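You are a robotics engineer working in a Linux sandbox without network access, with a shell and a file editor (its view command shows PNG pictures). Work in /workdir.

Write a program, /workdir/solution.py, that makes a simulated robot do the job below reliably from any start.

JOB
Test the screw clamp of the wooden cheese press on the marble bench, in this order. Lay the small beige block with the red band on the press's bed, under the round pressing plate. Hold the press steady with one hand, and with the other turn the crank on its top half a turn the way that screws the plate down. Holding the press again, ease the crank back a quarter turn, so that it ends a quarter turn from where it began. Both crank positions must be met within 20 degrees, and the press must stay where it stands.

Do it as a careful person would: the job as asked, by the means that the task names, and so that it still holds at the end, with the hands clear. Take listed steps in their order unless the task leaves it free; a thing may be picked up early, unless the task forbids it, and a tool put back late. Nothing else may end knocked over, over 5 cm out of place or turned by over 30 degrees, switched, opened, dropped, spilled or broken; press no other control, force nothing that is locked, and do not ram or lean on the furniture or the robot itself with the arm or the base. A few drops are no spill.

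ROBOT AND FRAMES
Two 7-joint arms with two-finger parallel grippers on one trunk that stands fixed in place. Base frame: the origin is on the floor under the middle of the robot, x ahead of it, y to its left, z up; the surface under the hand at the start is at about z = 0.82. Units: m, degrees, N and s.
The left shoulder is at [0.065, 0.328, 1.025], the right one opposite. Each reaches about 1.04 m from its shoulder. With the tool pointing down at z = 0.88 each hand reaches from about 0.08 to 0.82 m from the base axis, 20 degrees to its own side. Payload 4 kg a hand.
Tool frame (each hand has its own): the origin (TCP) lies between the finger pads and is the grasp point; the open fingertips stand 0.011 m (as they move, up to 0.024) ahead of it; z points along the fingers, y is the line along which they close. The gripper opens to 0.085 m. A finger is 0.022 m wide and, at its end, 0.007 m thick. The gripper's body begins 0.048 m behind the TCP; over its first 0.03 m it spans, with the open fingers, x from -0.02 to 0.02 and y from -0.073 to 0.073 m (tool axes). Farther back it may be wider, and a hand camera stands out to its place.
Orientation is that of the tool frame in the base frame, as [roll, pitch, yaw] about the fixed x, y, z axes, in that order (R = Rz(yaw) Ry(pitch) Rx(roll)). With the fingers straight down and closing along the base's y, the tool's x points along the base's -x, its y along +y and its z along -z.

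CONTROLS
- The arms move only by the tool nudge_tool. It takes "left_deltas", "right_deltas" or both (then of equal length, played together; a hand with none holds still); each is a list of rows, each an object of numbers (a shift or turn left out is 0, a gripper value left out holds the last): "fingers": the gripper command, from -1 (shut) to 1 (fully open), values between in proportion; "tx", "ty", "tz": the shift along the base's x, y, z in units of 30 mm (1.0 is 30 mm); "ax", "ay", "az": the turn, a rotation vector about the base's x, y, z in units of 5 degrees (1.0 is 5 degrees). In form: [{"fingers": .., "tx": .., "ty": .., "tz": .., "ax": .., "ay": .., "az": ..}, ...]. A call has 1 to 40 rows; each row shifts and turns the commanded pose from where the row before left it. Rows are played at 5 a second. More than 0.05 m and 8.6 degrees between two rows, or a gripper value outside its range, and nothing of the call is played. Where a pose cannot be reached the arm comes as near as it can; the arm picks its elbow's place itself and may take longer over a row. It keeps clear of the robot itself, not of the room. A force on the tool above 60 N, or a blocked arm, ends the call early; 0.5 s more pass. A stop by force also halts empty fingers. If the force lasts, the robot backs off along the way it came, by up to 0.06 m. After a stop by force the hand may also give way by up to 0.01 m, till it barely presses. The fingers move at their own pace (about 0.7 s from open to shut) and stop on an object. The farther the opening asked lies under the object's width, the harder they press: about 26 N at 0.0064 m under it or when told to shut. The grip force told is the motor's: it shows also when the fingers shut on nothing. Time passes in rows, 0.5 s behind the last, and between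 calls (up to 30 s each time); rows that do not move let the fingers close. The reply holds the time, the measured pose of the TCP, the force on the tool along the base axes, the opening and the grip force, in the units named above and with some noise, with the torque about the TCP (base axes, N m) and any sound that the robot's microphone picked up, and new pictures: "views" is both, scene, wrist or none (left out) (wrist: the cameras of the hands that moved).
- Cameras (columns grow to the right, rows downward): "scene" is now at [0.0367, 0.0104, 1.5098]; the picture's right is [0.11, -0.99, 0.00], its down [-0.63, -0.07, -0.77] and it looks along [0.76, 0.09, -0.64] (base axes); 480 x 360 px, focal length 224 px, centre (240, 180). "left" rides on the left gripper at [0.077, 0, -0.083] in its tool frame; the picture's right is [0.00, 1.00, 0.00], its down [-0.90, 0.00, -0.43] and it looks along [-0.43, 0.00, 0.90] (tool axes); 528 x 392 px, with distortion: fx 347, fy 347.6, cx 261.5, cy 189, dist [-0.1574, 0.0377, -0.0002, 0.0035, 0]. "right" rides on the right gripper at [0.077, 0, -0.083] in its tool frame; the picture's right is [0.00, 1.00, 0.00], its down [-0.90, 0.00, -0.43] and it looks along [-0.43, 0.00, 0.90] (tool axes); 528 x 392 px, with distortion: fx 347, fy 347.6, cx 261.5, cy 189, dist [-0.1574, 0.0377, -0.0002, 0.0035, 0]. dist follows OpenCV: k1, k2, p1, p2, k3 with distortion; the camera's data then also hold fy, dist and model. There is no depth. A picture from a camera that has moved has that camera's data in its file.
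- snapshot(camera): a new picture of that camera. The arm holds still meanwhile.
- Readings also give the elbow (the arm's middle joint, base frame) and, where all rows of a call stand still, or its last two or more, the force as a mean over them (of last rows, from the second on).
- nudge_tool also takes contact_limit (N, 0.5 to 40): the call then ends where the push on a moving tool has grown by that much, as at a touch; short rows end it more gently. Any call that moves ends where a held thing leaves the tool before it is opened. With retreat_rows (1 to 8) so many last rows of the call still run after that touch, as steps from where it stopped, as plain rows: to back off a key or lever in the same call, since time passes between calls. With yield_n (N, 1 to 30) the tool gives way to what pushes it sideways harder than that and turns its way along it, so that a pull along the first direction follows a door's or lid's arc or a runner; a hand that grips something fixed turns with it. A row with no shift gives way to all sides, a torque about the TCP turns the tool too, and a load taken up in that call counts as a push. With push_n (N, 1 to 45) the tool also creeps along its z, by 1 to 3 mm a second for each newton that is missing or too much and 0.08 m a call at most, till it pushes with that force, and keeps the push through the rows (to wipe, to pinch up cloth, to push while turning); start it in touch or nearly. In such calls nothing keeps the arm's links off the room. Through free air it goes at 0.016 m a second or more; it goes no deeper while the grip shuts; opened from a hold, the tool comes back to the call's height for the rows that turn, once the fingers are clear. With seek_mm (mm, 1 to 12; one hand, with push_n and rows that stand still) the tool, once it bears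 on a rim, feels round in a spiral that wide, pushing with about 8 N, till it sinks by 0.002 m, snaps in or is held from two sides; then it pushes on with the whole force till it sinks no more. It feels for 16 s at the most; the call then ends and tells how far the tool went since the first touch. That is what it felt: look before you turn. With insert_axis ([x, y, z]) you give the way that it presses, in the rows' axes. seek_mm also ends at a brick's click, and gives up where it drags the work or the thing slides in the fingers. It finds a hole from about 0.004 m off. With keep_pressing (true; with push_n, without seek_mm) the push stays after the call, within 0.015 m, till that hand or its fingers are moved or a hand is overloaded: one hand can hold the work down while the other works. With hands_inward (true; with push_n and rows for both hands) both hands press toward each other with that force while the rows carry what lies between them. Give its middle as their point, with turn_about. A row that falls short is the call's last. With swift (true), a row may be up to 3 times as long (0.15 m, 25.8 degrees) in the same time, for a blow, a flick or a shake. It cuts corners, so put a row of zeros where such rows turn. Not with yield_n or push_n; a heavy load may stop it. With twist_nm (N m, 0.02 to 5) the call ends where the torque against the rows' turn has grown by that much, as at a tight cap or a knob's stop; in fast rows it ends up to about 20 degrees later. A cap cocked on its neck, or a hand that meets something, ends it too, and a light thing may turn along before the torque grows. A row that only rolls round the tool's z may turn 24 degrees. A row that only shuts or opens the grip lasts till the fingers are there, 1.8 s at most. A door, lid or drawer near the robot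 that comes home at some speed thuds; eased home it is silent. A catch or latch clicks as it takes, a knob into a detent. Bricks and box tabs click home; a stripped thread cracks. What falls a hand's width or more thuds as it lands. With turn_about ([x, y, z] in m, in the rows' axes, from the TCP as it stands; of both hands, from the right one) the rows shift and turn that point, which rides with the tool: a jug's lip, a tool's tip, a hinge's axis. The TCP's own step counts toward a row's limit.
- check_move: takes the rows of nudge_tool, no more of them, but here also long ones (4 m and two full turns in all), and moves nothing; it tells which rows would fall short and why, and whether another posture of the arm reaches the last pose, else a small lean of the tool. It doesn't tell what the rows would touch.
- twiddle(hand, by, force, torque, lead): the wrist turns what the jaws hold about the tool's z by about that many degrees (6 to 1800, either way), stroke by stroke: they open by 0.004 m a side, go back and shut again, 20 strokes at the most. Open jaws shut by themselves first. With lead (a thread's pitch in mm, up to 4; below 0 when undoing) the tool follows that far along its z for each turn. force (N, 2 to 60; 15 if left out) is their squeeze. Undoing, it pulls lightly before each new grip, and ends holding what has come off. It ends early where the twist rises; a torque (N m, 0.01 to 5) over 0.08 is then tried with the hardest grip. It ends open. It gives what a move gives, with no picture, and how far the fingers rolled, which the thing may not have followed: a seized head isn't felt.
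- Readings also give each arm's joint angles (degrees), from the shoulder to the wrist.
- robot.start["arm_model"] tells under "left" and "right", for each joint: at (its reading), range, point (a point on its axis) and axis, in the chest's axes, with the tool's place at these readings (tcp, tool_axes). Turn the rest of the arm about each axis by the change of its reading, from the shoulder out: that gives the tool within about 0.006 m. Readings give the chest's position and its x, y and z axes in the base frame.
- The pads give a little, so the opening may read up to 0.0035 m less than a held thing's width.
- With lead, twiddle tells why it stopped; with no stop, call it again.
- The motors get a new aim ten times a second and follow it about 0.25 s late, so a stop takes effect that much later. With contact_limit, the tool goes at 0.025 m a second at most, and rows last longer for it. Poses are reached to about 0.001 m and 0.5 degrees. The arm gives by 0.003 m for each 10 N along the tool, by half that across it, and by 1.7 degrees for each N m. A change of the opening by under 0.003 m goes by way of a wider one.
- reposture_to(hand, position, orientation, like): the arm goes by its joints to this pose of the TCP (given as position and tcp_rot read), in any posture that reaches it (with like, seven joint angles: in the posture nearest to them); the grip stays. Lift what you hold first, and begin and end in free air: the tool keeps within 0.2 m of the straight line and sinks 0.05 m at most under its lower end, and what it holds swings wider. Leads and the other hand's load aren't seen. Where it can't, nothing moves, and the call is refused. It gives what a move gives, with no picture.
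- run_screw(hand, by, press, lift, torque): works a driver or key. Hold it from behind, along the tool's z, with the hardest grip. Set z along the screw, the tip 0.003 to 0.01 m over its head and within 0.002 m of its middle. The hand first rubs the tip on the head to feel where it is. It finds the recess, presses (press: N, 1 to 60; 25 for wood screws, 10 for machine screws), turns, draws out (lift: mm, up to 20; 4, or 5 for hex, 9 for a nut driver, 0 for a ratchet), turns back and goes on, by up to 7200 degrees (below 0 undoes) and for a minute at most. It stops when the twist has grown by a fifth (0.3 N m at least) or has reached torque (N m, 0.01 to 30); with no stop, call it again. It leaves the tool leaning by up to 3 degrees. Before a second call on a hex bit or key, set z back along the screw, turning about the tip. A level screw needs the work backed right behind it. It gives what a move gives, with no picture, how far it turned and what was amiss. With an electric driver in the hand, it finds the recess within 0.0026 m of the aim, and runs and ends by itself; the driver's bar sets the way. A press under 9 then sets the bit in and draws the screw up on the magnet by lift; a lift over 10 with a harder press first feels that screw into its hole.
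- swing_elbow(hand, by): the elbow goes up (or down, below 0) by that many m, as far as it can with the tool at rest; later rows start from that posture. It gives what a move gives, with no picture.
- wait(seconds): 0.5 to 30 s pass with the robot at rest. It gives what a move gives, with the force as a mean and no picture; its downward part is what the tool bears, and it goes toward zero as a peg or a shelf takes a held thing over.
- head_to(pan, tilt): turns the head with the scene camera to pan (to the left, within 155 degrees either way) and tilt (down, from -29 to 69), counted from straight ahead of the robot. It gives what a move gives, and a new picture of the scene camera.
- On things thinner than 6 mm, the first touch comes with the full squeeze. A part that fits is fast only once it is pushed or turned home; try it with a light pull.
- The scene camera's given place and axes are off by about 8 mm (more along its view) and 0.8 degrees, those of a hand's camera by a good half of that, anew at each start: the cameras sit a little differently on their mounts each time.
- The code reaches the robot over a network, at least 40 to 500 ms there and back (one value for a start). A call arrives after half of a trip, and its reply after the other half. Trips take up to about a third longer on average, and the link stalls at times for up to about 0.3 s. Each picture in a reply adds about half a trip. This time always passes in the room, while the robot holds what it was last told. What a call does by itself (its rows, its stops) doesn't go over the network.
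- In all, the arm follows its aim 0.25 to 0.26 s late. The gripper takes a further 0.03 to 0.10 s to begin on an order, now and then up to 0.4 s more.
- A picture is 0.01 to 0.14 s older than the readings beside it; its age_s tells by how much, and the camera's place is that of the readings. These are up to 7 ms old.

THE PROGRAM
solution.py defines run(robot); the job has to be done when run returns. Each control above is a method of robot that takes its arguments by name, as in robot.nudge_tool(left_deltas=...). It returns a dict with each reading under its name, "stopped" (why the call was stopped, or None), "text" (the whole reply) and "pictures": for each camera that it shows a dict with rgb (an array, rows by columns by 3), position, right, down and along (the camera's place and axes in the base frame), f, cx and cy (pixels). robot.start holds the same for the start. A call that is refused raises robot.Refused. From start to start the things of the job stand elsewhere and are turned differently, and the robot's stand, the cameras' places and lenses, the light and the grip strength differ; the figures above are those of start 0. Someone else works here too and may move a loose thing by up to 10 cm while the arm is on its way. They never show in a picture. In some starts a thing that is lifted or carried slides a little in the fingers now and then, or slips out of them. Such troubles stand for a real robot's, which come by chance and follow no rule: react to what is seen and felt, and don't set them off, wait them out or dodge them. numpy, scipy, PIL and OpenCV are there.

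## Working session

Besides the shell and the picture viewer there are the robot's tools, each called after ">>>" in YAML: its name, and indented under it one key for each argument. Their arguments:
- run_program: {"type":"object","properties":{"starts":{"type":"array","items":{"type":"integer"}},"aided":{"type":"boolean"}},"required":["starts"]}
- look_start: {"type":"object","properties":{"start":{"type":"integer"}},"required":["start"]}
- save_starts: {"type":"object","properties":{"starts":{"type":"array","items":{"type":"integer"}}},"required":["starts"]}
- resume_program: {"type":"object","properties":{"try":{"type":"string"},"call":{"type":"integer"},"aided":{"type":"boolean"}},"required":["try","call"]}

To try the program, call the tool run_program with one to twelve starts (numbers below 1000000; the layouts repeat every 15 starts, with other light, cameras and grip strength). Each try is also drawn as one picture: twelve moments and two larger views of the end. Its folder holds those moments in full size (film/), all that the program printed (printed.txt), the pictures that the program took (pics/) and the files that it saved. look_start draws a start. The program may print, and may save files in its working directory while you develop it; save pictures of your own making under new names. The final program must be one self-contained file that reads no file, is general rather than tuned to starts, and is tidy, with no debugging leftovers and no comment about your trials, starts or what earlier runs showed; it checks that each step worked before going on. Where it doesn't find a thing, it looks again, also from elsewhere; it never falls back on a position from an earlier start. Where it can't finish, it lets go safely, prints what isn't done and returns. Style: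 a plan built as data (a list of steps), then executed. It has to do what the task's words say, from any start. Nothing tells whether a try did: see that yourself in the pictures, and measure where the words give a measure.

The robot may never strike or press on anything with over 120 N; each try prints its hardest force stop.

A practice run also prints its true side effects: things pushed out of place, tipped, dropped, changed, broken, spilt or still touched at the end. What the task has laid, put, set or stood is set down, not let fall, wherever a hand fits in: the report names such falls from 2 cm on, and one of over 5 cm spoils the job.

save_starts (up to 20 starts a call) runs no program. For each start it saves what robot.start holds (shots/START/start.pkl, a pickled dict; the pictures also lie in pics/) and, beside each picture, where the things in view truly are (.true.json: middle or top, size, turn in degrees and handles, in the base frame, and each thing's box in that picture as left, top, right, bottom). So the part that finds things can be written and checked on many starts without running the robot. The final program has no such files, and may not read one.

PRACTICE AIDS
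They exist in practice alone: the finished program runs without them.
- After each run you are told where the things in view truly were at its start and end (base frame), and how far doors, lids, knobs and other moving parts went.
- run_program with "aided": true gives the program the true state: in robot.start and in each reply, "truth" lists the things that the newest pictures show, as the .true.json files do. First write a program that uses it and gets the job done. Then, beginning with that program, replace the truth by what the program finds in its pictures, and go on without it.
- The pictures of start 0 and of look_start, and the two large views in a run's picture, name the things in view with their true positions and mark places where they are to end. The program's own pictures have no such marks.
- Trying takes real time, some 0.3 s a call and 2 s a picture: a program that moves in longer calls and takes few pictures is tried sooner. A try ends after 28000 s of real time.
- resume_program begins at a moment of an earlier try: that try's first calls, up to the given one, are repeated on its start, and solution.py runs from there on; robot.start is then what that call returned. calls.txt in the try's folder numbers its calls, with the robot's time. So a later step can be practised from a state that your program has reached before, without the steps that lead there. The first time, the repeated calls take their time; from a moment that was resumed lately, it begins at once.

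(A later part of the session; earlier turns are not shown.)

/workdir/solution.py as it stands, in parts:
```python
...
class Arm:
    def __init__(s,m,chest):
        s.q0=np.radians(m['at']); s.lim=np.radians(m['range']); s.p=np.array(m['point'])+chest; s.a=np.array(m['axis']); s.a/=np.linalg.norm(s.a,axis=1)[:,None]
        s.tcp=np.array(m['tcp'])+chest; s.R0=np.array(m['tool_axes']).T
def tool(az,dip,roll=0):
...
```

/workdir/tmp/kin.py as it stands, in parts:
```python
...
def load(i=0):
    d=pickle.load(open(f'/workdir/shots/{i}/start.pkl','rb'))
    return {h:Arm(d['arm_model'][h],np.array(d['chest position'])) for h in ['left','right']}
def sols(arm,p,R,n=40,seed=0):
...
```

>>> run_program:
  starts: [7]
  aided: true

```text
start 7: the program ran to its end; ended at 44 s after 13 calls; force stops 0; side effects: none; picture: runs/003_start7/film.png
truly, at the start (base frame, m): guava paste block middle [0.708, -0.078, 0.83], turned -155.0 degrees; cheese press bed top [0.92, 0.1, 0.935], turned -90.0 degrees; cheese press middle [0.902, 0.1, 0.985], turned -90.0 degrees; cheese press screw middle [0.92, 0.042, 1.185], turned to 0.0 degrees (shut 0.0, open 360.0); hooped curd middle [0.7, 0.35, 0.848], turned 90.0 degrees
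truly, at the end (base frame, m): guava paste block middle [0.708, -0.078, 0.83], turned -155.0 degrees; cheese press bed top [0.92, 0.1, 0.935], turned -90.0 degrees; cheese press middle [0.902, 0.1, 0.985], turned -90.0 degrees; cheese press screw middle [0.92, 0.042, 1.185], turned to 0.0 degrees (shut 0.0, open 360.0); cheese press spindle middle [0.92, 0.1, 1.086], slid to 0.0 (shut 0.0, open 0.048); hooped curd middle [0.7, 0.35, 0.848], turned 90.0 degrees; sprung follower of the cheese press middle [0.92, 0.1, 1.028], slid to -0.0 (shut 0.0, open 0.02); whey cup middle [0.785, 0.084, 0.858], turned -90.0 degrees; first meat safe door middle [0.859, -0.275, 1.549], turned to 0.0 degrees (shut 0.0, open 100.0)
truly, parts that move: cheese press screw turns from 0 (shut) to 360 (open) degrees: 0 at the start, 0 to 0 on the way, 0 at the end; cheese press spindle slides from 0 (shut) to 48 (open) mm: 0 at the start, 0 to 0 on the way, 0 at the end; sprung follower of the cheese press slides from 0 (shut) to 20 (open) mm: -0 at the start, -0 to -0 on the way, -0 at the end; lantern crank turns from 0 (shut) to 360 (open) degrees: -0 at the start, -0 to -0 on the way, -0 at the end; first meat safe door turns from 0 (shut) to 100 (open) degrees: 0 at the start, 0 to 0 on the way, 0 at the end
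hest position: [0.0001, -0.0, 1.0248]
chest axes: [[1.0, 0.0, 0.0], [0.0, 1.0, 0.0], [0.0, 0.0, 1.0]]
head pan, tilt: [10.0, 36.6]
None [0.5832, 0.0983, 1.1229] [-167.3, -89.9, -12.7] [31.0, 26.9, -21.0, 128.6, -50.0, -80.0, 25.9] [0.2263, 0.2387, 1.4008] [-0.1, -0.1, 0.7]
None [0.7108, 0.1016, 1.0331] [-1.6, -83.1, -178.4] [25.2, 50.8, -11.9, 113.1, -30.8, -87.4, 16.7] [0.3546, 0.1973, 1.291] [0.1, 1.0, -0.1]
None [0.7463, 0.0998, 0.9802] [0.2, -78.9, 179.9] [25.2, 62.2, -8.5, 104.1, -26.8, -92.2, 13.2] [0.3975, 0.1777, 1.2217] [0.2, 0.2, 0.1]
None [0.7446, 0.2413, 1.0176] [0.3, -80.1, 140.6] [-4.3, 56.6, 13.3, 103.7, 45.9, -94.5, -22.7] [0.4113, 0.3641, 1.2556] [-0.1, 0.4, 0.1]
None [0.8084, 0.3246, 1.0741] [2.8, -88.9, 113.9] [-16.8, 65.8, 20.1, 50.3, 71.7, -96.7, -66.6] [0.4253, 0.4494, 1.1949] [-0.1, 0.7, 0.0]
None [0.7708, 0.2475, 1.215] [-179.0, -83.5, -45.8] [1.0, 33.6, 27.1, 82.9, 73.7, -72.1, -68.0] [0.2968, 0.3309, 1.3767] [-0.3, 0.4, 0.8]
None [0.8037, 0.1158, 1.2963] [177.9, -51.2, -3.5] [39.2, 49.8, 103.9, 31.1, 97.0, -79.5, -175.4] [0.3194, 0.1335, 1.2933] [-0.3, 0.8, 0.2]
clock: 34.9
left_position: [0.8037, 0.1158, 1.2963]
left_tcp_rot: [177.9, -51.2, -3.5]
left_contact_force: [-0.3, 0.8, 0.2]
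left_torque: [0.0, 0.01, -0.01]
left_gripper_width: 0.0853
left_finger_force: 0.1
left_joint angles: [39.2, 49.8, 103.9, 31.1, 97.0, -79.5, -175.4]
left_elbow: [0.3194, 0.1335, 1.2933]
left hand out of reach, approached as far as the arm can: row 9 (row 9: joint 7 at its end (1 is at the shoulder); short by 0.019 m and 7.0 degrees)
right_position: [0.5002, -0.3001, 1.1997]
right_tcp_rot: [179.9, -45.2, 20.3]
right_contact_force: [-0.2, 0.4, -0.9]
right_torque: [-0.01, 0.02, -0.03]
right_gripper_width: 0.0853
right_finger_force: 0.1
right_joint angles: [31.0, -13.8, 31.6, 105.0, -12.5, 45.1, 28.3]
right_elbow: [-0.0191, -0.3836, 1.4349]
left joints allow a turn about the tool's z of: [350.0, 0.0]
chest position: [0.0001, -0.0, 1.0248]
chest axes: [[1.0, -0.0001, 0.0], [0.0001, 1.0, 0.0], [0.0, 0.0, 1.0]]
head pan, tilt: [5.1, 30.1]
None [0.5488, 0.1995, 1.1992] [-179.7, -70.0, -0.5] [94.1, 57.8, 134.8, 123.5, 85.3, -57.5, -119.1] [0.0499, -0.0302, 1.2414] [0.8, 0.1, 0.1]
None [0.4705, -0.0234, 1.2449] [-0.8, -77.0, -83.8] [134.8, -65.2, 90.8, 105.0, -52.1, 41.9, 116.0] [0.3336, -0.5925, 1.2066] [0.2, -0.4, -0.4]
None [0.6083, -0.0234, 1.2859] [0.2, -80.2, -60.5] [175.8, -72.7, 104.5, 14.8, -32.7, 106.1, 73.2] [0.4604, -0.3456, 1.1569] [1.0, -0.4, 1.1]
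```

```bash
cd /workdir; ls runs/003_start7 runs/003_start7/pics; cat runs/003_start7/calls.txt; head -40 runs/003_start7/printed.txt; cat > tmp/mont.py <<'E'
import cv2,numpy as np,sys
out=sys.argv[1];nc=int(sys.argv[2]);sc=float(sys.argv[3])
ims=[cv2.imread(f) for f in sys.argv[4:]]
H=max(i.shape[0] for i in ims);W=max(i.shape[1] for i in ims)
o=[]
for f,i in zip(sys.argv[4:],ims):
    c=np.zeros((H,W,3),np.uint8);c[:i.shape[0],:i.shape[1]]=i
    c=cv2.resize(c,None,fx=sc,fy=sc,interpolation=cv2.INTER_CUBIC if sc>1 else cv2.INTER_AREA)
    cv2.putText(c,'/'.join(f.split('/')[-3:]).replace('/pics','').replace('.png',''),(2,12),0,0.4,(0,255,255));o.append(c)
while len(o)%nc:o.append(o[0]*0)
cv2.imwrite(out,np.vstack([np.hstack(o[i:i+nc]) for i in range(0,len(o),nc)]))
E
python3 tmp/mont.py tmp/m.png 3 1 $(ls runs/003_start7/pics/*.png | grep -v 000_)
```

```text
runs/003_start7:
calls.txt
film
film.png
pics
printed.txt
solution.py

runs/003_start7/pics:
000_left.json
000_left.png
000_right.json
000_right.png
000_scene.json
000_scene.png
005_scene.json
005_scene.png
006_left.json
006_left.png
007_left.json
007_left.png
009_left.json
009_left.png
010_left.json
010_left.png
011_left.json
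011_left.png
013_left.json
013_left.png
014_left.json
014_left.png
016_left.json
016_left.png
017_right.json
017_right.png
017_scene.json
017_scene.png
018_right.json
018_right.png
018_scene.json
018_scene.png
1 10.1 s reposture_to
2 16.8 s reposture_to
3 18.0 s head_to
4 21.4 s nudge_tool
5 23.4 s nudge_tool
6 25.0 s nudge_tool
7 27.2 s nudge_tool
8 29.1 s nudge_tool
9 31.2 s nudge_tool
10 34.9 s nudge_tool
11 38.0 s nudge_tool
12 41.6 s nudge_tool
13 44.1 s nudge_tool
None [0.5002, 0.3301, 1.2002] [-179.9, -45.0, -19.9] [32.4, -14.0, 37.7, 104.1, -14.5, 47.1, 33.6] [-0.0196, 0.3855, 1.4324] [-1.4, 0.2, -0.2]
clock: 10.1
left_position: [0.5002, 0.3301, 1.2002]
left_tcp_rot: [-179.9, -45.0, -19.9]
left_contact_force: [-1.4, 0.2, -0.2]
left_torque: [0.0, 0.04, 0.04]
left_gripper_width: 0.0853
left_finger_force: 0.0
left_joint angles: [32.4, -14.0, 37.7, 104.1, -14.5, 47.1, 33.6]
left_elbow: [-0.0196, 0.3855, 1.4324]
right_position: [0.3737, -0.3355, 1.1294]
right_tcp_rot: [-180.0, 0.0, -180.0]
right_contact_force: [0.4, 0.2, 0.1]
right_torque: [-0.01, 0.0, 0.01]
right_gripper_width: 0.0853
right_finger_force: 0.0
right_joint angles: [104.6, -28.0, 69.9, 92.9, 26.4, 96.7, 146.2]
right_elbow: [0.118, -0.5114, 1.3986]
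chest position: [0.0001, -0.0, 1.0248]
chest axes: [[1.0, 0.0, 0.0], [0.0, 1.0, 0.0], [0.0, 0.0, 1.0]]
head pan, tilt: [10.0, 36.6]
None [0.5006, -0.3001, 1.1994] [-180.0, -45.2, 20.2] [31.1, -13.7, 31.7, 105.0, -12.5, 45.0, 28.4] [-0.0185, -0.3851, 1.434] [-0.8, -0.2, 0.0]
clock: 16.8
left_position: [0.5002, 0.3302, 1.2002]
left_tcp_rot: [-179.9, -45.0, -19.9]
left_contact_force: [0.9, -0.2, 0.5]
left_torque: [0.01, 0.0, 0.03]
left_gripper_width: 0.0853
left_finger_force: 0.1
left_joint angles: [32.3, -14.0, 37.7, 104.1, -14.5, 47.1, 33.6]
left_elbow: [-0.0196, 0.3855, 1.4324]
right_position: [0.5006, -0.3001, 1.1994]
right_tcp_rot: [-180.0, -45.2, 20.2]
right_contact_force: [-0.8, -0.2, 0.0]
right_torque: [-0.03, 0.0, 0.02]
right_gripper_width: 0.0853
right_finger_force: 0.0
right_joint angles: [31.1, -13.7, 31.7, 105.0, -12.5, 45.0, 28.4]
right_elbow: [-0.0185, -0.3851, 1.434]
chest position: [0.0001, -0.0, 1.0248]
```

View /workdir/tmp/m.png

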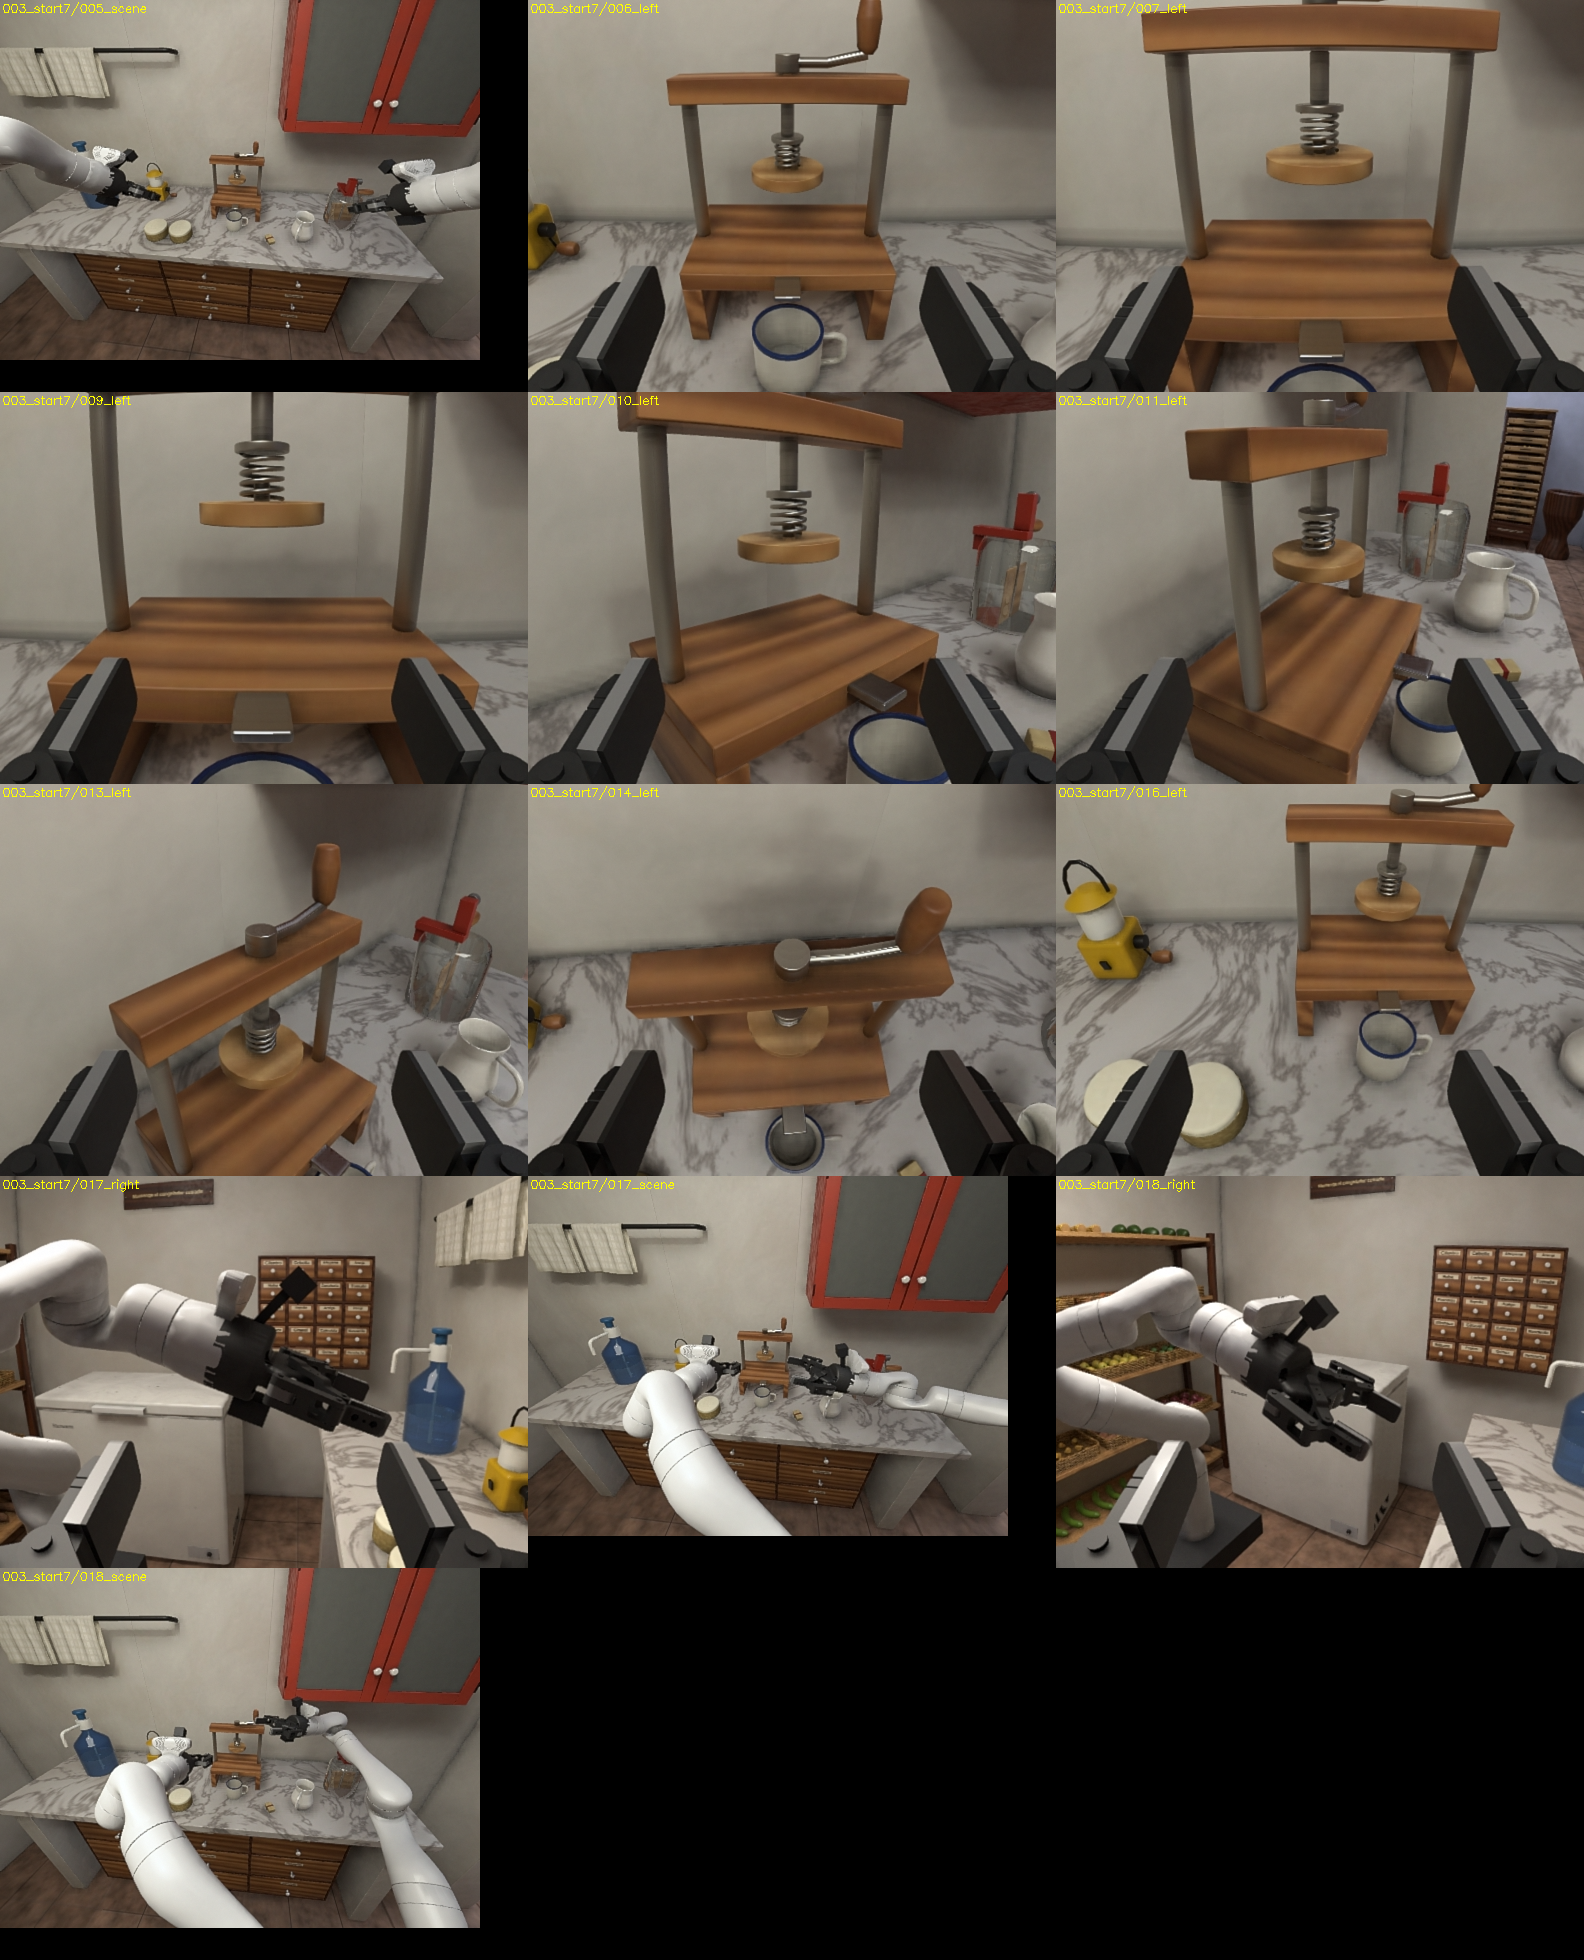

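```bash
cd /workdir; cat > tmp/ov.py <<'E'
import cv2,numpy as np,json
def loadpic(f):
    c=json.load(open(f.replace('.png','.json')));c={k:(np.array(v) if isinstance(v,list) else v) for k,v in c.items()}
    c['rgb']=cv2.imread(f)[...,::-1].copy();return c
def proj(c,P):
    d=np.asarray(P,float)-c['position'];z=d@c['along'];x=d@c['right']/z;y=d@c['down']/z
    if 'dist' in c:
        k1,k2,p1,p2,k3=c['dist'];r=x*x+y*y;g=1+k1*r+k2*r*r
        x,y=x*g+2*p1*x*y+p2*(r+2*x*x),y*g+p1*(r+2*y*y)+2*p2*x*y
    return np.stack([c['cx']+c['f']*x,c['cy']+c.get('fy',c['f'])*y],-1)
def ray(c,u,v):
    K=np.array([[c['f'],0,c['cx']],[0,c.get('fy',c['f']),c['cy']],[0,0,1]])
    x,y=cv2.undistortPoints(np.array([[[u,v]]],float),K,c.get('dist',np.zeros(5))).ravel()
    return c['along']+x*c['right']+y*c['down']
def box(x0,x1,y0,y1,z0,z1):
    L=[];t=np.linspace(0,1,12)[:,None]
    import itertools
    V=np.array(list(itertools.product([x0,x1],[y0,y1],[z0,z1])))
    for i in range(8):
        for b in (1,2,4):
            if not i&b: L.append(V[i]+(V[i|b]-V[i])*t)
    return L
def cyl(x,y,r,z0,z1,cam):
    a=np.linspace(0,2*np.pi,30);L=[np.c_[x+r*np.cos(a),y+r*np.sin(a),a*0+z] for z in (z0,z1)]
    b=np.arctan2(y-cam[1],x-cam[0]);z=np.linspace(z0,z1,10)
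    for s in (1,-1): L.append(np.c_[z*0+x+r*np.cos(b+s*np.pi/2),z*0+y+r*np.sin(b+s*np.pi/2),z])
    return L
def draw(c,L,sc=2,col=(0,255,0)):
    im=cv2.resize(c['rgb'][...,::-1],None,fx=sc,fy=sc,interpolation=cv2.INTER_CUBIC)
    for l in L:
        p=proj(c,l)*sc
        cv2.polylines(im,[np.round((p-0.5)*8).astype(np.int32)],False,col,1,cv2.LINE_AA,3)
    return im
if __name__=='__main__':
    P=np.array([0.92,0.1,0]);o=[]
    for n in ['006','009','011','014']:
        c=loadpic(f'runs/003_start7/pics/{n}_left.png');cam=c['position']-P
        L=box(-.09,.09,-.12,.12,.91,.935)+box(-.025,.025,-.135,.135,1.12,1.15)+cyl(0,.115,.01,.935,1.12,cam)+cyl(0,-.115,.01,.935,1.12,cam)+cyl(0,0,.045,1.005,1.02,cam)+cyl(0,-.09,.012,1.176,1.236,cam)+cyl(0,0,.014,1.151,1.171,cam)
        o.append(draw(c,[l+P for l in L],1.7))
    cv2.imwrite('tmp/m.png',np.vstack([np.hstack(o[:2]),np.hstack(o[2:])]))
E
python3 tmp/ov.py
```

```text
(no output)
```

View /workdir/tmp/m.png

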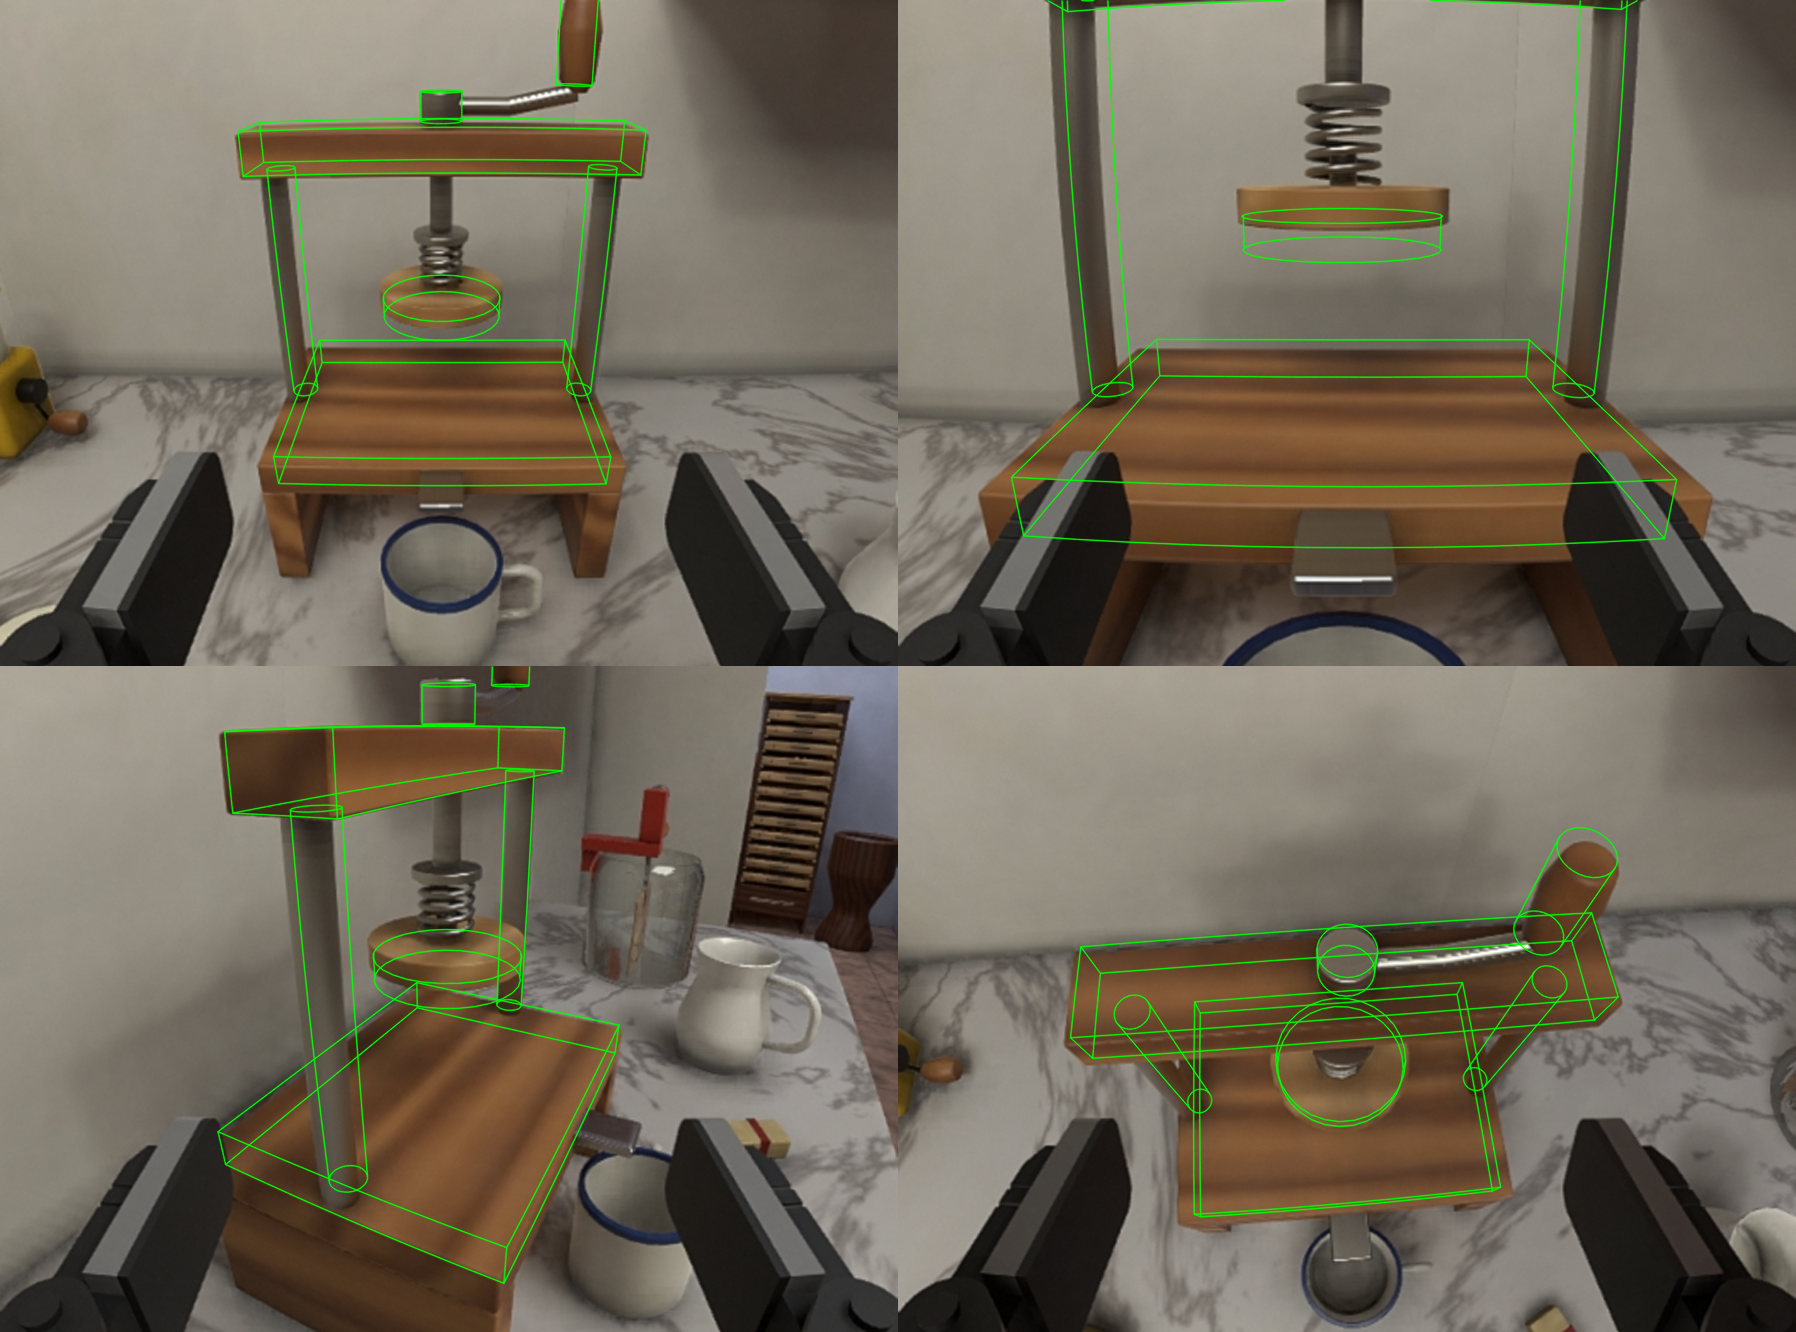

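```bash
cd /workdir; cat > tmp/fitdim.py <<'E'
import sys;sys.path.insert(0,'tmp')
from ov import *
import itertools
from scipy.optimize import least_squares
from scipy.ndimage import map_coordinates
from scipy.spatial.transform import Rotation as Rot
def prep(f):
    c=loadpic(f);K=np.array([[c['f'],0,c['cx']],[0,c['fy'],c['cy']],[0,0,1]])
    c['rgb']=cv2.undistort(c['rgb'],K,c['dist']);c.pop('dist')
    a=cv2.GaussianBlur(c['rgb'].astype(np.float32),(0,0),0.7)
    c['w']=a[...,0]-a[...,2];c['s']=c['w']/(a[...,0]+a[...,2]+20)
    return c
def B(u,v0,v1,z0,z1): return np.array(list(itertools.product([-u,u],[v0,v1],[z0,z1])))
a=np.linspace(0,2*np.pi,32,endpoint=False)
def C(u,v,prof): return np.vstack([np.c_[u+r*np.cos(a),v+r*np.sin(a),a*0+z] for r,z in prof])
names='bu bv bz0 bz1 lv mu mv mz0 mz1 pr pz0 pz1 kr0 kr1 kr2 kz0 kz1 kz2 kv'.split()
x0=np.array([.09,.135,.905,.93,.11,.025,.135,1.12,1.15,.047,1.02,1.036,.009,.0135,.01,1.176,1.21,1.236,.09]+[0]*6)
def parts(x):
    d=dict(zip(names,x));g=lambda k:d[k]
    return [B(g('bu'),-g('bv'),g('bv'),g('bz0'),g('bz1')),B(g('bu'),g('lv'),g('bv'),.82,g('bz0')),B(g('bu'),-g('bv'),-g('lv'),.82,g('bz0')),B(g('mu'),-g('mv'),g('mv'),g('mz0'),g('mz1')),C(0,0,[(g('pr'),g('pz0')),(g('pr'),g('pz1'))]),C(0,-g('kv'),[(g('kr0'),g('kz0')),(g('kr1'),g('kz1')),(g('kr2'),g('kz2'))])]
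def cam(c,x):
    M=np.c_[c['right'],c['down'],c['along']];M2=M@Rot.from_rotvec(x[-3:]).as_matrix()
    return dict(c,position=c['position']+M@x[-6:-3],right=M2[:,0],down=M2[:,1],along=M2[:,2])
P=np.array([0.92,0.1,0])
cs=[prep(f'runs/003_start7/pics/{n}_left.png') for n in ['006','007','009','010','011','013','014','016']]
x=x0.copy()
for it,rng in enumerate([8,6,4,3,3]):
    obs=[]
    for c in cs:
        V=parts(x);off=np.cumsum([0]+[len(v) for v in V]);uv=proj(cam(c,x),np.vstack(V)+P);I=[];J=[];T=[];N=[];Q=[]
        for k in range(len(V)):
            h=cv2.convexHull(uv[off[k]:off[k+1]].astype(np.float32),returnPoints=False).ravel()+off[k];ctr=uv[h].mean(0)
            for i,j in zip(h,np.roll(h,-1)):
                e=uv[j]-uv[i];L=np.hypot(*e);n=np.array([e[1],-e[0]])/L;n*=np.sign(n@(uv[i]-ctr));m=int(L/5)+1
                for t in (np.arange(m)+.5)/m:
                    p=uv[i]+t*e;s=np.arange(-rng-2,rng+2.1,.25);pp=p+s[:,None]*n
                    if pp.min()<1 or pp[:,0].max()>526 or pp[:,1].max()>390: continue
                    sat=map_coordinates(c['s'],pp[:,::-1].T,order=1);w=map_coordinates(c['w'],pp[:,::-1].T,order=1)
                    if sat[0]<.22 or sat[-1]>.15: continue
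                    g=w[:-4]-w[4:];b=g.argmax();sel=slice(max(0,b-5),b+6);s0=(s[2:-2][sel]*g[sel]).sum()/g[sel].sum()
                    I.append(i);J.append(j);T.append(t);N.append(n);Q.append(p+s0*n)
        obs.append([np.array(z) for z in (I,J,T,N,Q)])
    def res(x):
        V=np.vstack(parts(x))+P;r=[]
        for c,(I,J,T,N,Q) in zip(cs,obs):
            uv=proj(cam(c,x),V);r.append(((uv[I]+(uv[J]-uv[I])*T[:,None]-Q)*N).sum(1))
        return np.r_[np.concatenate(r),(x-x0)/0.01]
    s=least_squares(res,x,loss='cauchy',f_scale=.7);x=s.x;print(len(s.fun),np.median(abs(s.fun)))
print({k:round(float(v),4) for k,v in zip(names,x)},x[-6:-3]*1000,np.degrees(x[-3:]))
# hand
R=Rot.from_euler('xyz',[-179.7,-70.0,-0.5],degrees=True).as_matrix();p=np.array([0.5488,0.1995,1.1992])
c=loadpic('runs/003_start7/pics/017_right.png')
L=[]
for zz in np.arange(-.32,.041,.02): L.append(np.c_[np.linspace(-.06,.12,8),np.zeros(8),np.full(8,zz)]@R.T+p)
for xx in np.arange(-.06,.121,.02): L.append(np.c_[np.full(20,xx),np.zeros(20),np.linspace(-.32,.04,20)]@R.T+p)
im=draw(c,L,4);im0=draw(c,[],4);im=cv2.addWeighted(im,.4,im0,.6,0)
for q in [p,p+R@[.077,0,-.083]]: cv2.circle(im,tuple((proj(c,q)*4).astype(int)),5,(0,0,255),-1)
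cv2.imwrite('tmp/m.png',(255*(im[250:1200,150:1700]/255)**.6).astype(np.uint8))
E
python3 tmp/fitdim.py
```

```text
2161 0.38599006217978116
2087 0.3441343395157225
1999 0.3048501053768303
1948 0.2749305398425207
1945 0.2722520454843331
{'bu': 0.0894, 'bv': 0.1291, 'bz0': 0.9105, 'bz1': 0.9336, 'lv': 0.1061, 'mu': 0.0243, 'mv': 0.1342, 'mz0': 1.1204, 'mz1': 1.1488, 'pr': 0.0453, 'pz0': 1.0195, 'pz1': 1.0339, 'kr0': 0.0093, 'kr1': 0.0141, 'kr2': 0.0104, 'kz0': 1.1768, 'kz1': 1.2109, 'kz2': 1.2313, 'kv': 0.09} [-1.24299973 -1.57836649  8.81469872] [0.28757192 0.33231891 0.01170744]
```

View /workdir/tmp/m.png

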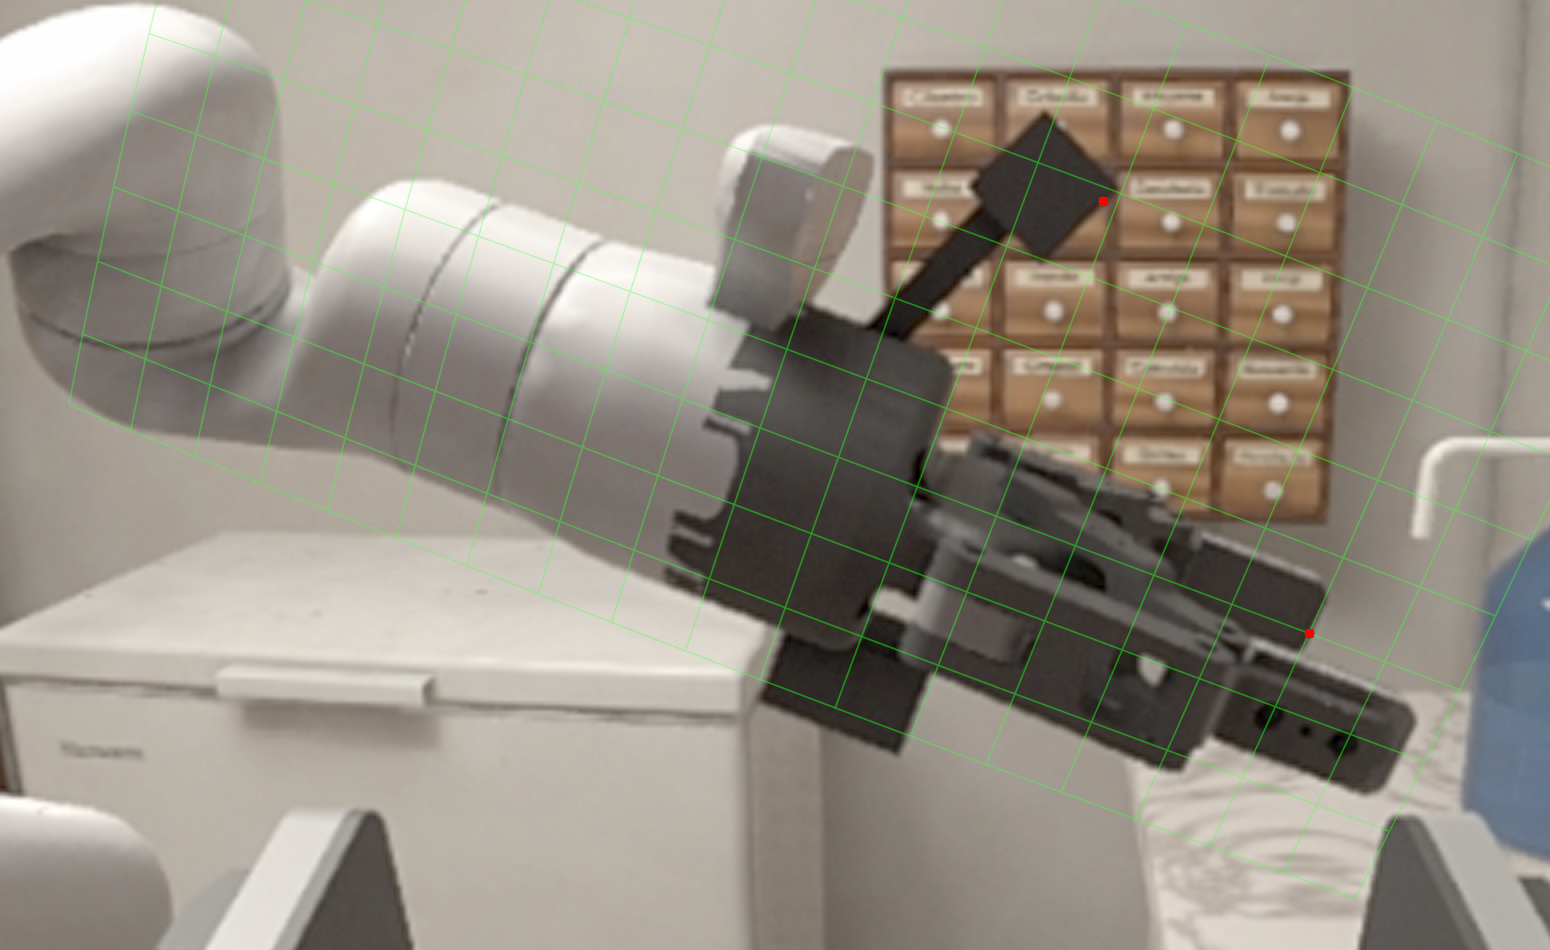

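```bash
cd /workdir; cat > tmp/base.py <<'E'
import numpy as np, pickle
from scipy.spatial.transform import Rotation as Rot
np.set_printoptions(precision=4,suppress=True,linewidth=200)
class Arm:
    def __init__(s,m,chest):
        s.q0=np.radians(m['at']); s.lim=np.radians(m['range']); s.p=np.array(m['point'])+chest; s.a=np.array(m['axis']); s.a/=np.linalg.norm(s.a,axis=1)[:,None]
        s.tcp=np.array(m['tcp'])+chest; s.R0=np.array(m['tool_axes']).T
    def fk(s,q):
        R=np.eye(3);t=np.zeros(3);P=[];A=[]
        for i in range(7):
            P.append(R@s.p[i]+t);A.append(R@s.a[i])
            Ri=Rot.from_rotvec(s.a[i]*(q[i]-s.q0[i])).as_matrix()
            t=t+R@(s.p[i]-Ri@s.p[i]);R=R@Ri
        return R@s.tcp+t,R@s.R0,np.array(P),np.array(A)
    def ik(s,p,R,q,it=100):
        q=np.array(q,float)
        for _ in range(it):
            pc,Rc,P,A=s.fk(q)
            e=np.r_[p-pc,0.3*Rot.from_matrix(R@Rc.T).as_rotvec()]
            if np.linalg.norm(e)<2e-4: return q,True
            J=np.vstack([np.cross(A,pc-P).T,0.3*A.T])
            dq=J.T@np.linalg.solve(J@J.T+1e-4*np.eye(6),e)
            dq*=min(1,0.3/np.abs(dq).max())
            q=np.clip(q+dq,s.lim[:,0],s.lim[:,1])
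        return q,False
def tool(az,dip,roll=0):
    a,d=np.radians([az,dip])
    z=np.array([np.cos(a)*np.cos(d),np.sin(a)*np.cos(d),-np.sin(d)])
    x=np.array([np.cos(a)*np.sin(d),np.sin(a)*np.sin(d),np.cos(d)])
    return np.c_[x,np.cross(z,x),z]@Rot.from_euler('z',roll,degrees=True).as_matrix()
def look(cam,tgt):
    d=np.array(tgt)-cam
    R=tool(np.degrees(np.arctan2(d[1],d[0])),np.degrees(np.arctan2(-d[2],np.hypot(*d[:2])))-25.5)
    return np.array(cam)-R@[0.077,0,-0.083],R
class Bot:
    def __init__(s,robot):
        s.robot=robot;s.r=robot.start
        s.arms={h:Arm(s.r['arm_model'][h],np.array(s.r['chest position'])) for h in ['left','right']} if 'arm_model' in s.r else None
    def show(s,h,tag=''):
        r=s.r;print(tag,h,r['clock'],r['stopped'],r[h+'_position'],r[h+'_tcp_rot'],'q',r[h+'_joint angles'],'F',r[h+'_contact_force'],'T',r[h+'_torque'],'w',r[h+'_gripper_width'],r[h+'_finger_force'],[t['now'] for t in r.get('truth',[]) if t['name']=='cheese press screw'])
        for l in r['text'].split('\n'):
            if not l.startswith(('left_','right_','clock','chest','head pan')): print('   >',l)
    def pose(s,h): return np.array(s.r[h+'_position']),Rot.from_euler('xyz',s.r[h+'_tcp_rot'],degrees=True).as_matrix()
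    def rep(s,h,p,R,like):
        q,ok=s.arms[h].ik(np.array(p),R,np.radians(like));print('ik',ok,np.degrees(q))
        s.r=s.robot.reposture_to(hand=h,position=[float(v) for v in p],orientation=[float(v) for v in Rot.from_matrix(R).as_euler('xyz',degrees=True)],like=[float(v) for v in np.degrees(q)]);s.show(h,'rep')
    def rows(s,h,way,step=0.03,turn=7):
        p0,R0=s.pose(h);rows=[]
        for p,R in way:
            w=np.degrees(Rot.from_matrix(R@R0.T).as_rotvec());d=p-p0
            n=int(max(np.linalg.norm(d)/step,np.linalg.norm(w)/turn))+1
            rows+=[dict(zip(['tx','ty','tz','ax','ay','az'],map(float,np.r_[d/0.03,w/5]/n)))]*n;p0,R0=p,R
        return rows
    def go(s,h,way,step=0.03,turn=7,tag='go',**kw):
        rows=s.rows(h,way,step,turn)+[{}]
        while rows:
            s.r=s.robot.nudge_tool(**{h+'_deltas':rows[:40]},**kw);rows=rows[40:];s.show(h,tag)
    def grip(s,h,vals,tag='grip',**kw):
        s.r=s.robot.nudge_tool(**{h+'_deltas':[{'fingers':float(np.clip(v/0.0425-1,-1,1))} for v in vals]},**kw);s.show(h,tag)
    def thing(s,n): return [t for t in s.r['truth'] if t['name']==n][0]
E
cat tmp/base.py > solution.py; cat >> solution.py <<'E'
def run(robot):
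    b=Bot(robot);P=np.r_[b.thing('cheese press bed')['top'][:2],0]
    b.rep('left',[0.42,0.28,1.25],tool(-15,40),[15,0,0,110,0,30,0])
    b.rep('right',[0.42,-0.28,1.25],tool(15,40),[15,0,0,110,0,30,0])
    post=P+[0,-0.12,1.01];R=tool(30,15)
    b.go('right',[(post-0.12*R[:,2],R)],views='wrist')
    b.go('right',[(post+0.005*R[:,2],R)],step=0.015,views='wrist')
    b.grip('right',[0.04,0.035,0.03,0.025,0.02,0.015,0,0,0],views='wrist')
    def knob(a): return P+[-0.09*np.sin(np.radians(a)),-0.09*np.cos(np.radians(a)),1.208]
    def hp(a):
        R=tool(0-40*a/180,15);return knob(a)-0.004*R[:,2],R
    p,R=hp(0)
    b.go('left',[(p-0.12*R[:,2],R)],views='wrist')
    b.go('left',[(p,R)],step=0.015,views='wrist')
    b.grip('left',[0.04,0.035,0.03,0.027,0.024,0.024,0.024],views='both')
    for a in range(0,180,20):
        b.go('left',[hp(a+k) for k in (5,10,15,20)],views='both',tag=f'a={a+20}');b.show('right')
    b.grip('left',[0.06]*4,views='both')
    p,R=hp(180)
    b.go('left',[(p-0.12*R[:,2],R)],views='both')
E
```

```text
(no output)
```

>>> run_program:
  starts: [0]
  aided: true

```text
start 0: the program ran to its end; ended at 50 s after 19 calls; force stops 0; side effects: cheese press is still touched; picture: runs/004_start0/film.png
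truly, at the start (base frame, m): guava paste block middle [0.44, 0.095, 0.83], turned -31.0 degrees; cheese press bed top [0.67, 0.15, 0.935], turned -90.0 degrees; cheese press middle [0.652, 0.15, 0.985], turned -90.0 degrees; cheese press screw middle [0.67, 0.092, 1.185], turned to 0.0 degrees (shut 0.0, open 360.0); hooped curd middle [0.45, 0.4, 0.848], turned 90.0 degrees; butter churn crank middle [0.63, -0.465, 1.03], turned to -0.0 degrees (shut 0.0, open 360.0); cream jug middle [0.479, -0.168, 0.883], turned 150.0 degrees; butter churn middle [0.637, -0.4, 0.95], turned -90.0 degrees; hooped curd middle [0.45, 0.52, 0.848], turned 90.0 degrees; cheese press spindle middle [0.67, 0.15, 1.086], slid to 0.0 (shut 0.0, open 0.048); churn dasher middle [0.63, -0.4, 0.889], turned to -0.0 degrees (shut 0.0, open 360.0); sprung follower of the cheese press middle [0.67, 0.15, 1.028], slid to -0.0 (shut 0.0, open 0.02); whey cup middle [0.535, 0.134, 0.858], turned -90.0 degrees
truly, at the end (base frame, m): guava paste block middle [0.44, 0.095, 0.83], turned -31.0 degrees; cheese press bed top [0.669, 0.151, 0.935], turned -90.0 degrees; cheese press middle [0.652, 0.151, 0.985], turned -90.0 degrees; cheese press screw middle [0.666, 0.209, 1.185], turned to 176.4 degrees (shut 0.0, open 360.0); sprung follower of the cheese press middle [0.669, 0.151, 1.022], slid to -0.0 (shut 0.0, open 0.02); cheese press spindle middle [0.669, 0.151, 1.08], slid to 0.0059 (shut 0.0, open 0.048); whey cup middle [0.535, 0.134, 0.858], turned -90.0 degrees; cream jug middle [0.479, -0.168, 0.883], turned 150.0 degrees; hooped curd middle [0.45, 0.4, 0.848], turned 90.0 degrees; butter churn middle [0.637, -0.4, 0.95], turned -90.0 degrees
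truly, parts that move: cheese press screw turns from 0 (shut) to 360 (open) degrees: 0 at the start, 0 to 176.4 on the way, 176.4 at the end; butter churn crank turns from 0 (shut) to 360 (open) degrees: -0 at the start, -0 to -0 on the way, -0 at the end; cheese press spindle slides from 0 (shut) to 48 (open) mm: 0 at the start, 0 to 5.9 on the way, 5.9 at the end; churn dasher turns from 0 (shut) to 360 (open) degrees: -0 at the start, -0 to -0 on the way, -0 at the end; sprung follower of the cheese press slides from 0 (shut) to 20 (open) mm: -0 at the start, -0 to -0 on the way, -0 at the end; first meat safe door turns from 0 (shut) to 100 (open) degrees: 0 at the start, 0 to 0 on the way, 0 at the end
 tool's z of: [290.0, -140.0]
a=120 left 40.9 None [0.5884, 0.1985, 1.209] [-179.4, -75.2, -27.0] q [-44.9, -0.6, -43.2, 120.5, 65.5, -30.2, -54.7] F [-7.2, -1.3, 2.0] T [-0.04, -0.02, -0.18] w 0.0282 15.0 [118.7]
   > left joints allow a turn about the tool's z of: [230.0, -120.0]
 right 40.9 None [0.6735, 0.0357, 1.01] [-179.2, -75.5, 29.6] q [43.1, 38.1, 17.6, 112.7, 5.5, -45.6, -14.1] F [-1.5, 4.5, 0.6] T [0.17, 0.0, 0.04] w 0.0198 25.6 [118.7]
   > left joints allow a turn about the tool's z of: [230.0, -120.0]
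a=140 left 42.6 None [0.6085, 0.2203, 1.2083] [179.1, -74.9, -30.7] q [-47.0, 5.8, -40.8, 115.2, 78.8, -36.0, -60.5] F [-6.1, -2.0, 0.4] T [0.03, -0.05, -0.25] w 0.0282 14.8 [137.4]
   > left joints allow a turn about the tool's z of: [230.0, -110.0]
 right 42.6 None [0.6731, 0.0356, 1.0098] [-179.4, -75.5, 29.8] q [43.2, 38.1, 17.6, 112.8, 5.4, -45.6, -14.1] F [-2.6, 4.6, 0.5] T [0.17, -0.02, 0.04] w 0.0191 26.1 [137.4]
   > left joints allow a turn about the tool's z of: [230.0, -110.0]
a=160 left 44.2 None [0.6366, 0.2363, 1.2081] [-179.2, -75.0, -36.3] q [-46.7, 12.8, -39.6, 108.6, 87.2, -38.3, -62.9] F [-6.4, -3.3, -1.4] T [0.02, -0.06, -0.29] w 0.0281 14.9 [157.1]
   > left joints allow a turn about the tool's z of: [230.0, -110.0]
 right 44.2 None [0.6735, 0.0355, 1.0099] [-179.1, -75.3, 29.6] q [43.0, 38.0, 17.5, 112.6, 5.7, -45.2, -14.2] F [-1.3, 4.9, 0.6] T [0.0, 0.01, -0.25] w 0.0191 25.6 [157.1]
   > left joints allow a turn about the tool's z of: [230.0, -110.0]
a=180 left 45.8 None [0.6664, 0.2427, 1.2085] [179.7, -74.8, -39.5] q [-44.4, 19.4, -38.2, 100.5, 96.9, -40.4, -68.6] F [-6.0, -3.5, -2.0] T [0.02, -0.04, -0.27] w 0.0281 14.7 [175.8]
   > left joints allow a turn about the tool's z of: [300.0, -100.0]
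 right 45.8 None [0.6738, 0.0355, 1.01] [-178.8, -75.1, 29.3] q [42.9, 37.9, 17.4, 112.5, 5.9, -44.9, -14.4] F [-0.1, 4.9, 1.4] T [0.1, 0.19, 0.02] w 0.0191 26.2 [175.8]
   > left joints allow a turn about the tool's z of: [300.0, -100.0]
grip left 48.4 None [0.6642, 0.2433, 1.2074] [-179.0, -74.8, -41.2] q [-44.6, 19.4, -38.2, 100.7, 96.9, -40.9, -68.1] F [1.2, -0.2, -0.7] T [0.0, -0.04, 0.01] w 0.0601 0.0 [176.3]
   > left joints allow a turn about the tool's z of: [300.0, -100.0]
go left 50.0 None [0.5846, 0.3209, 1.2435] [178.9, -75.1, -37.8] q [-59.6, 9.1, -32.4, 104.4, 100.6, -61.2, -73.0] F [-0.2, -0.1, 0.3] T [0.04, 0.02, -0.02] w 0.0601 0.1 [176.4]
   > left joints allow a turn about the tool's z of: [250.0, -100.0]
```

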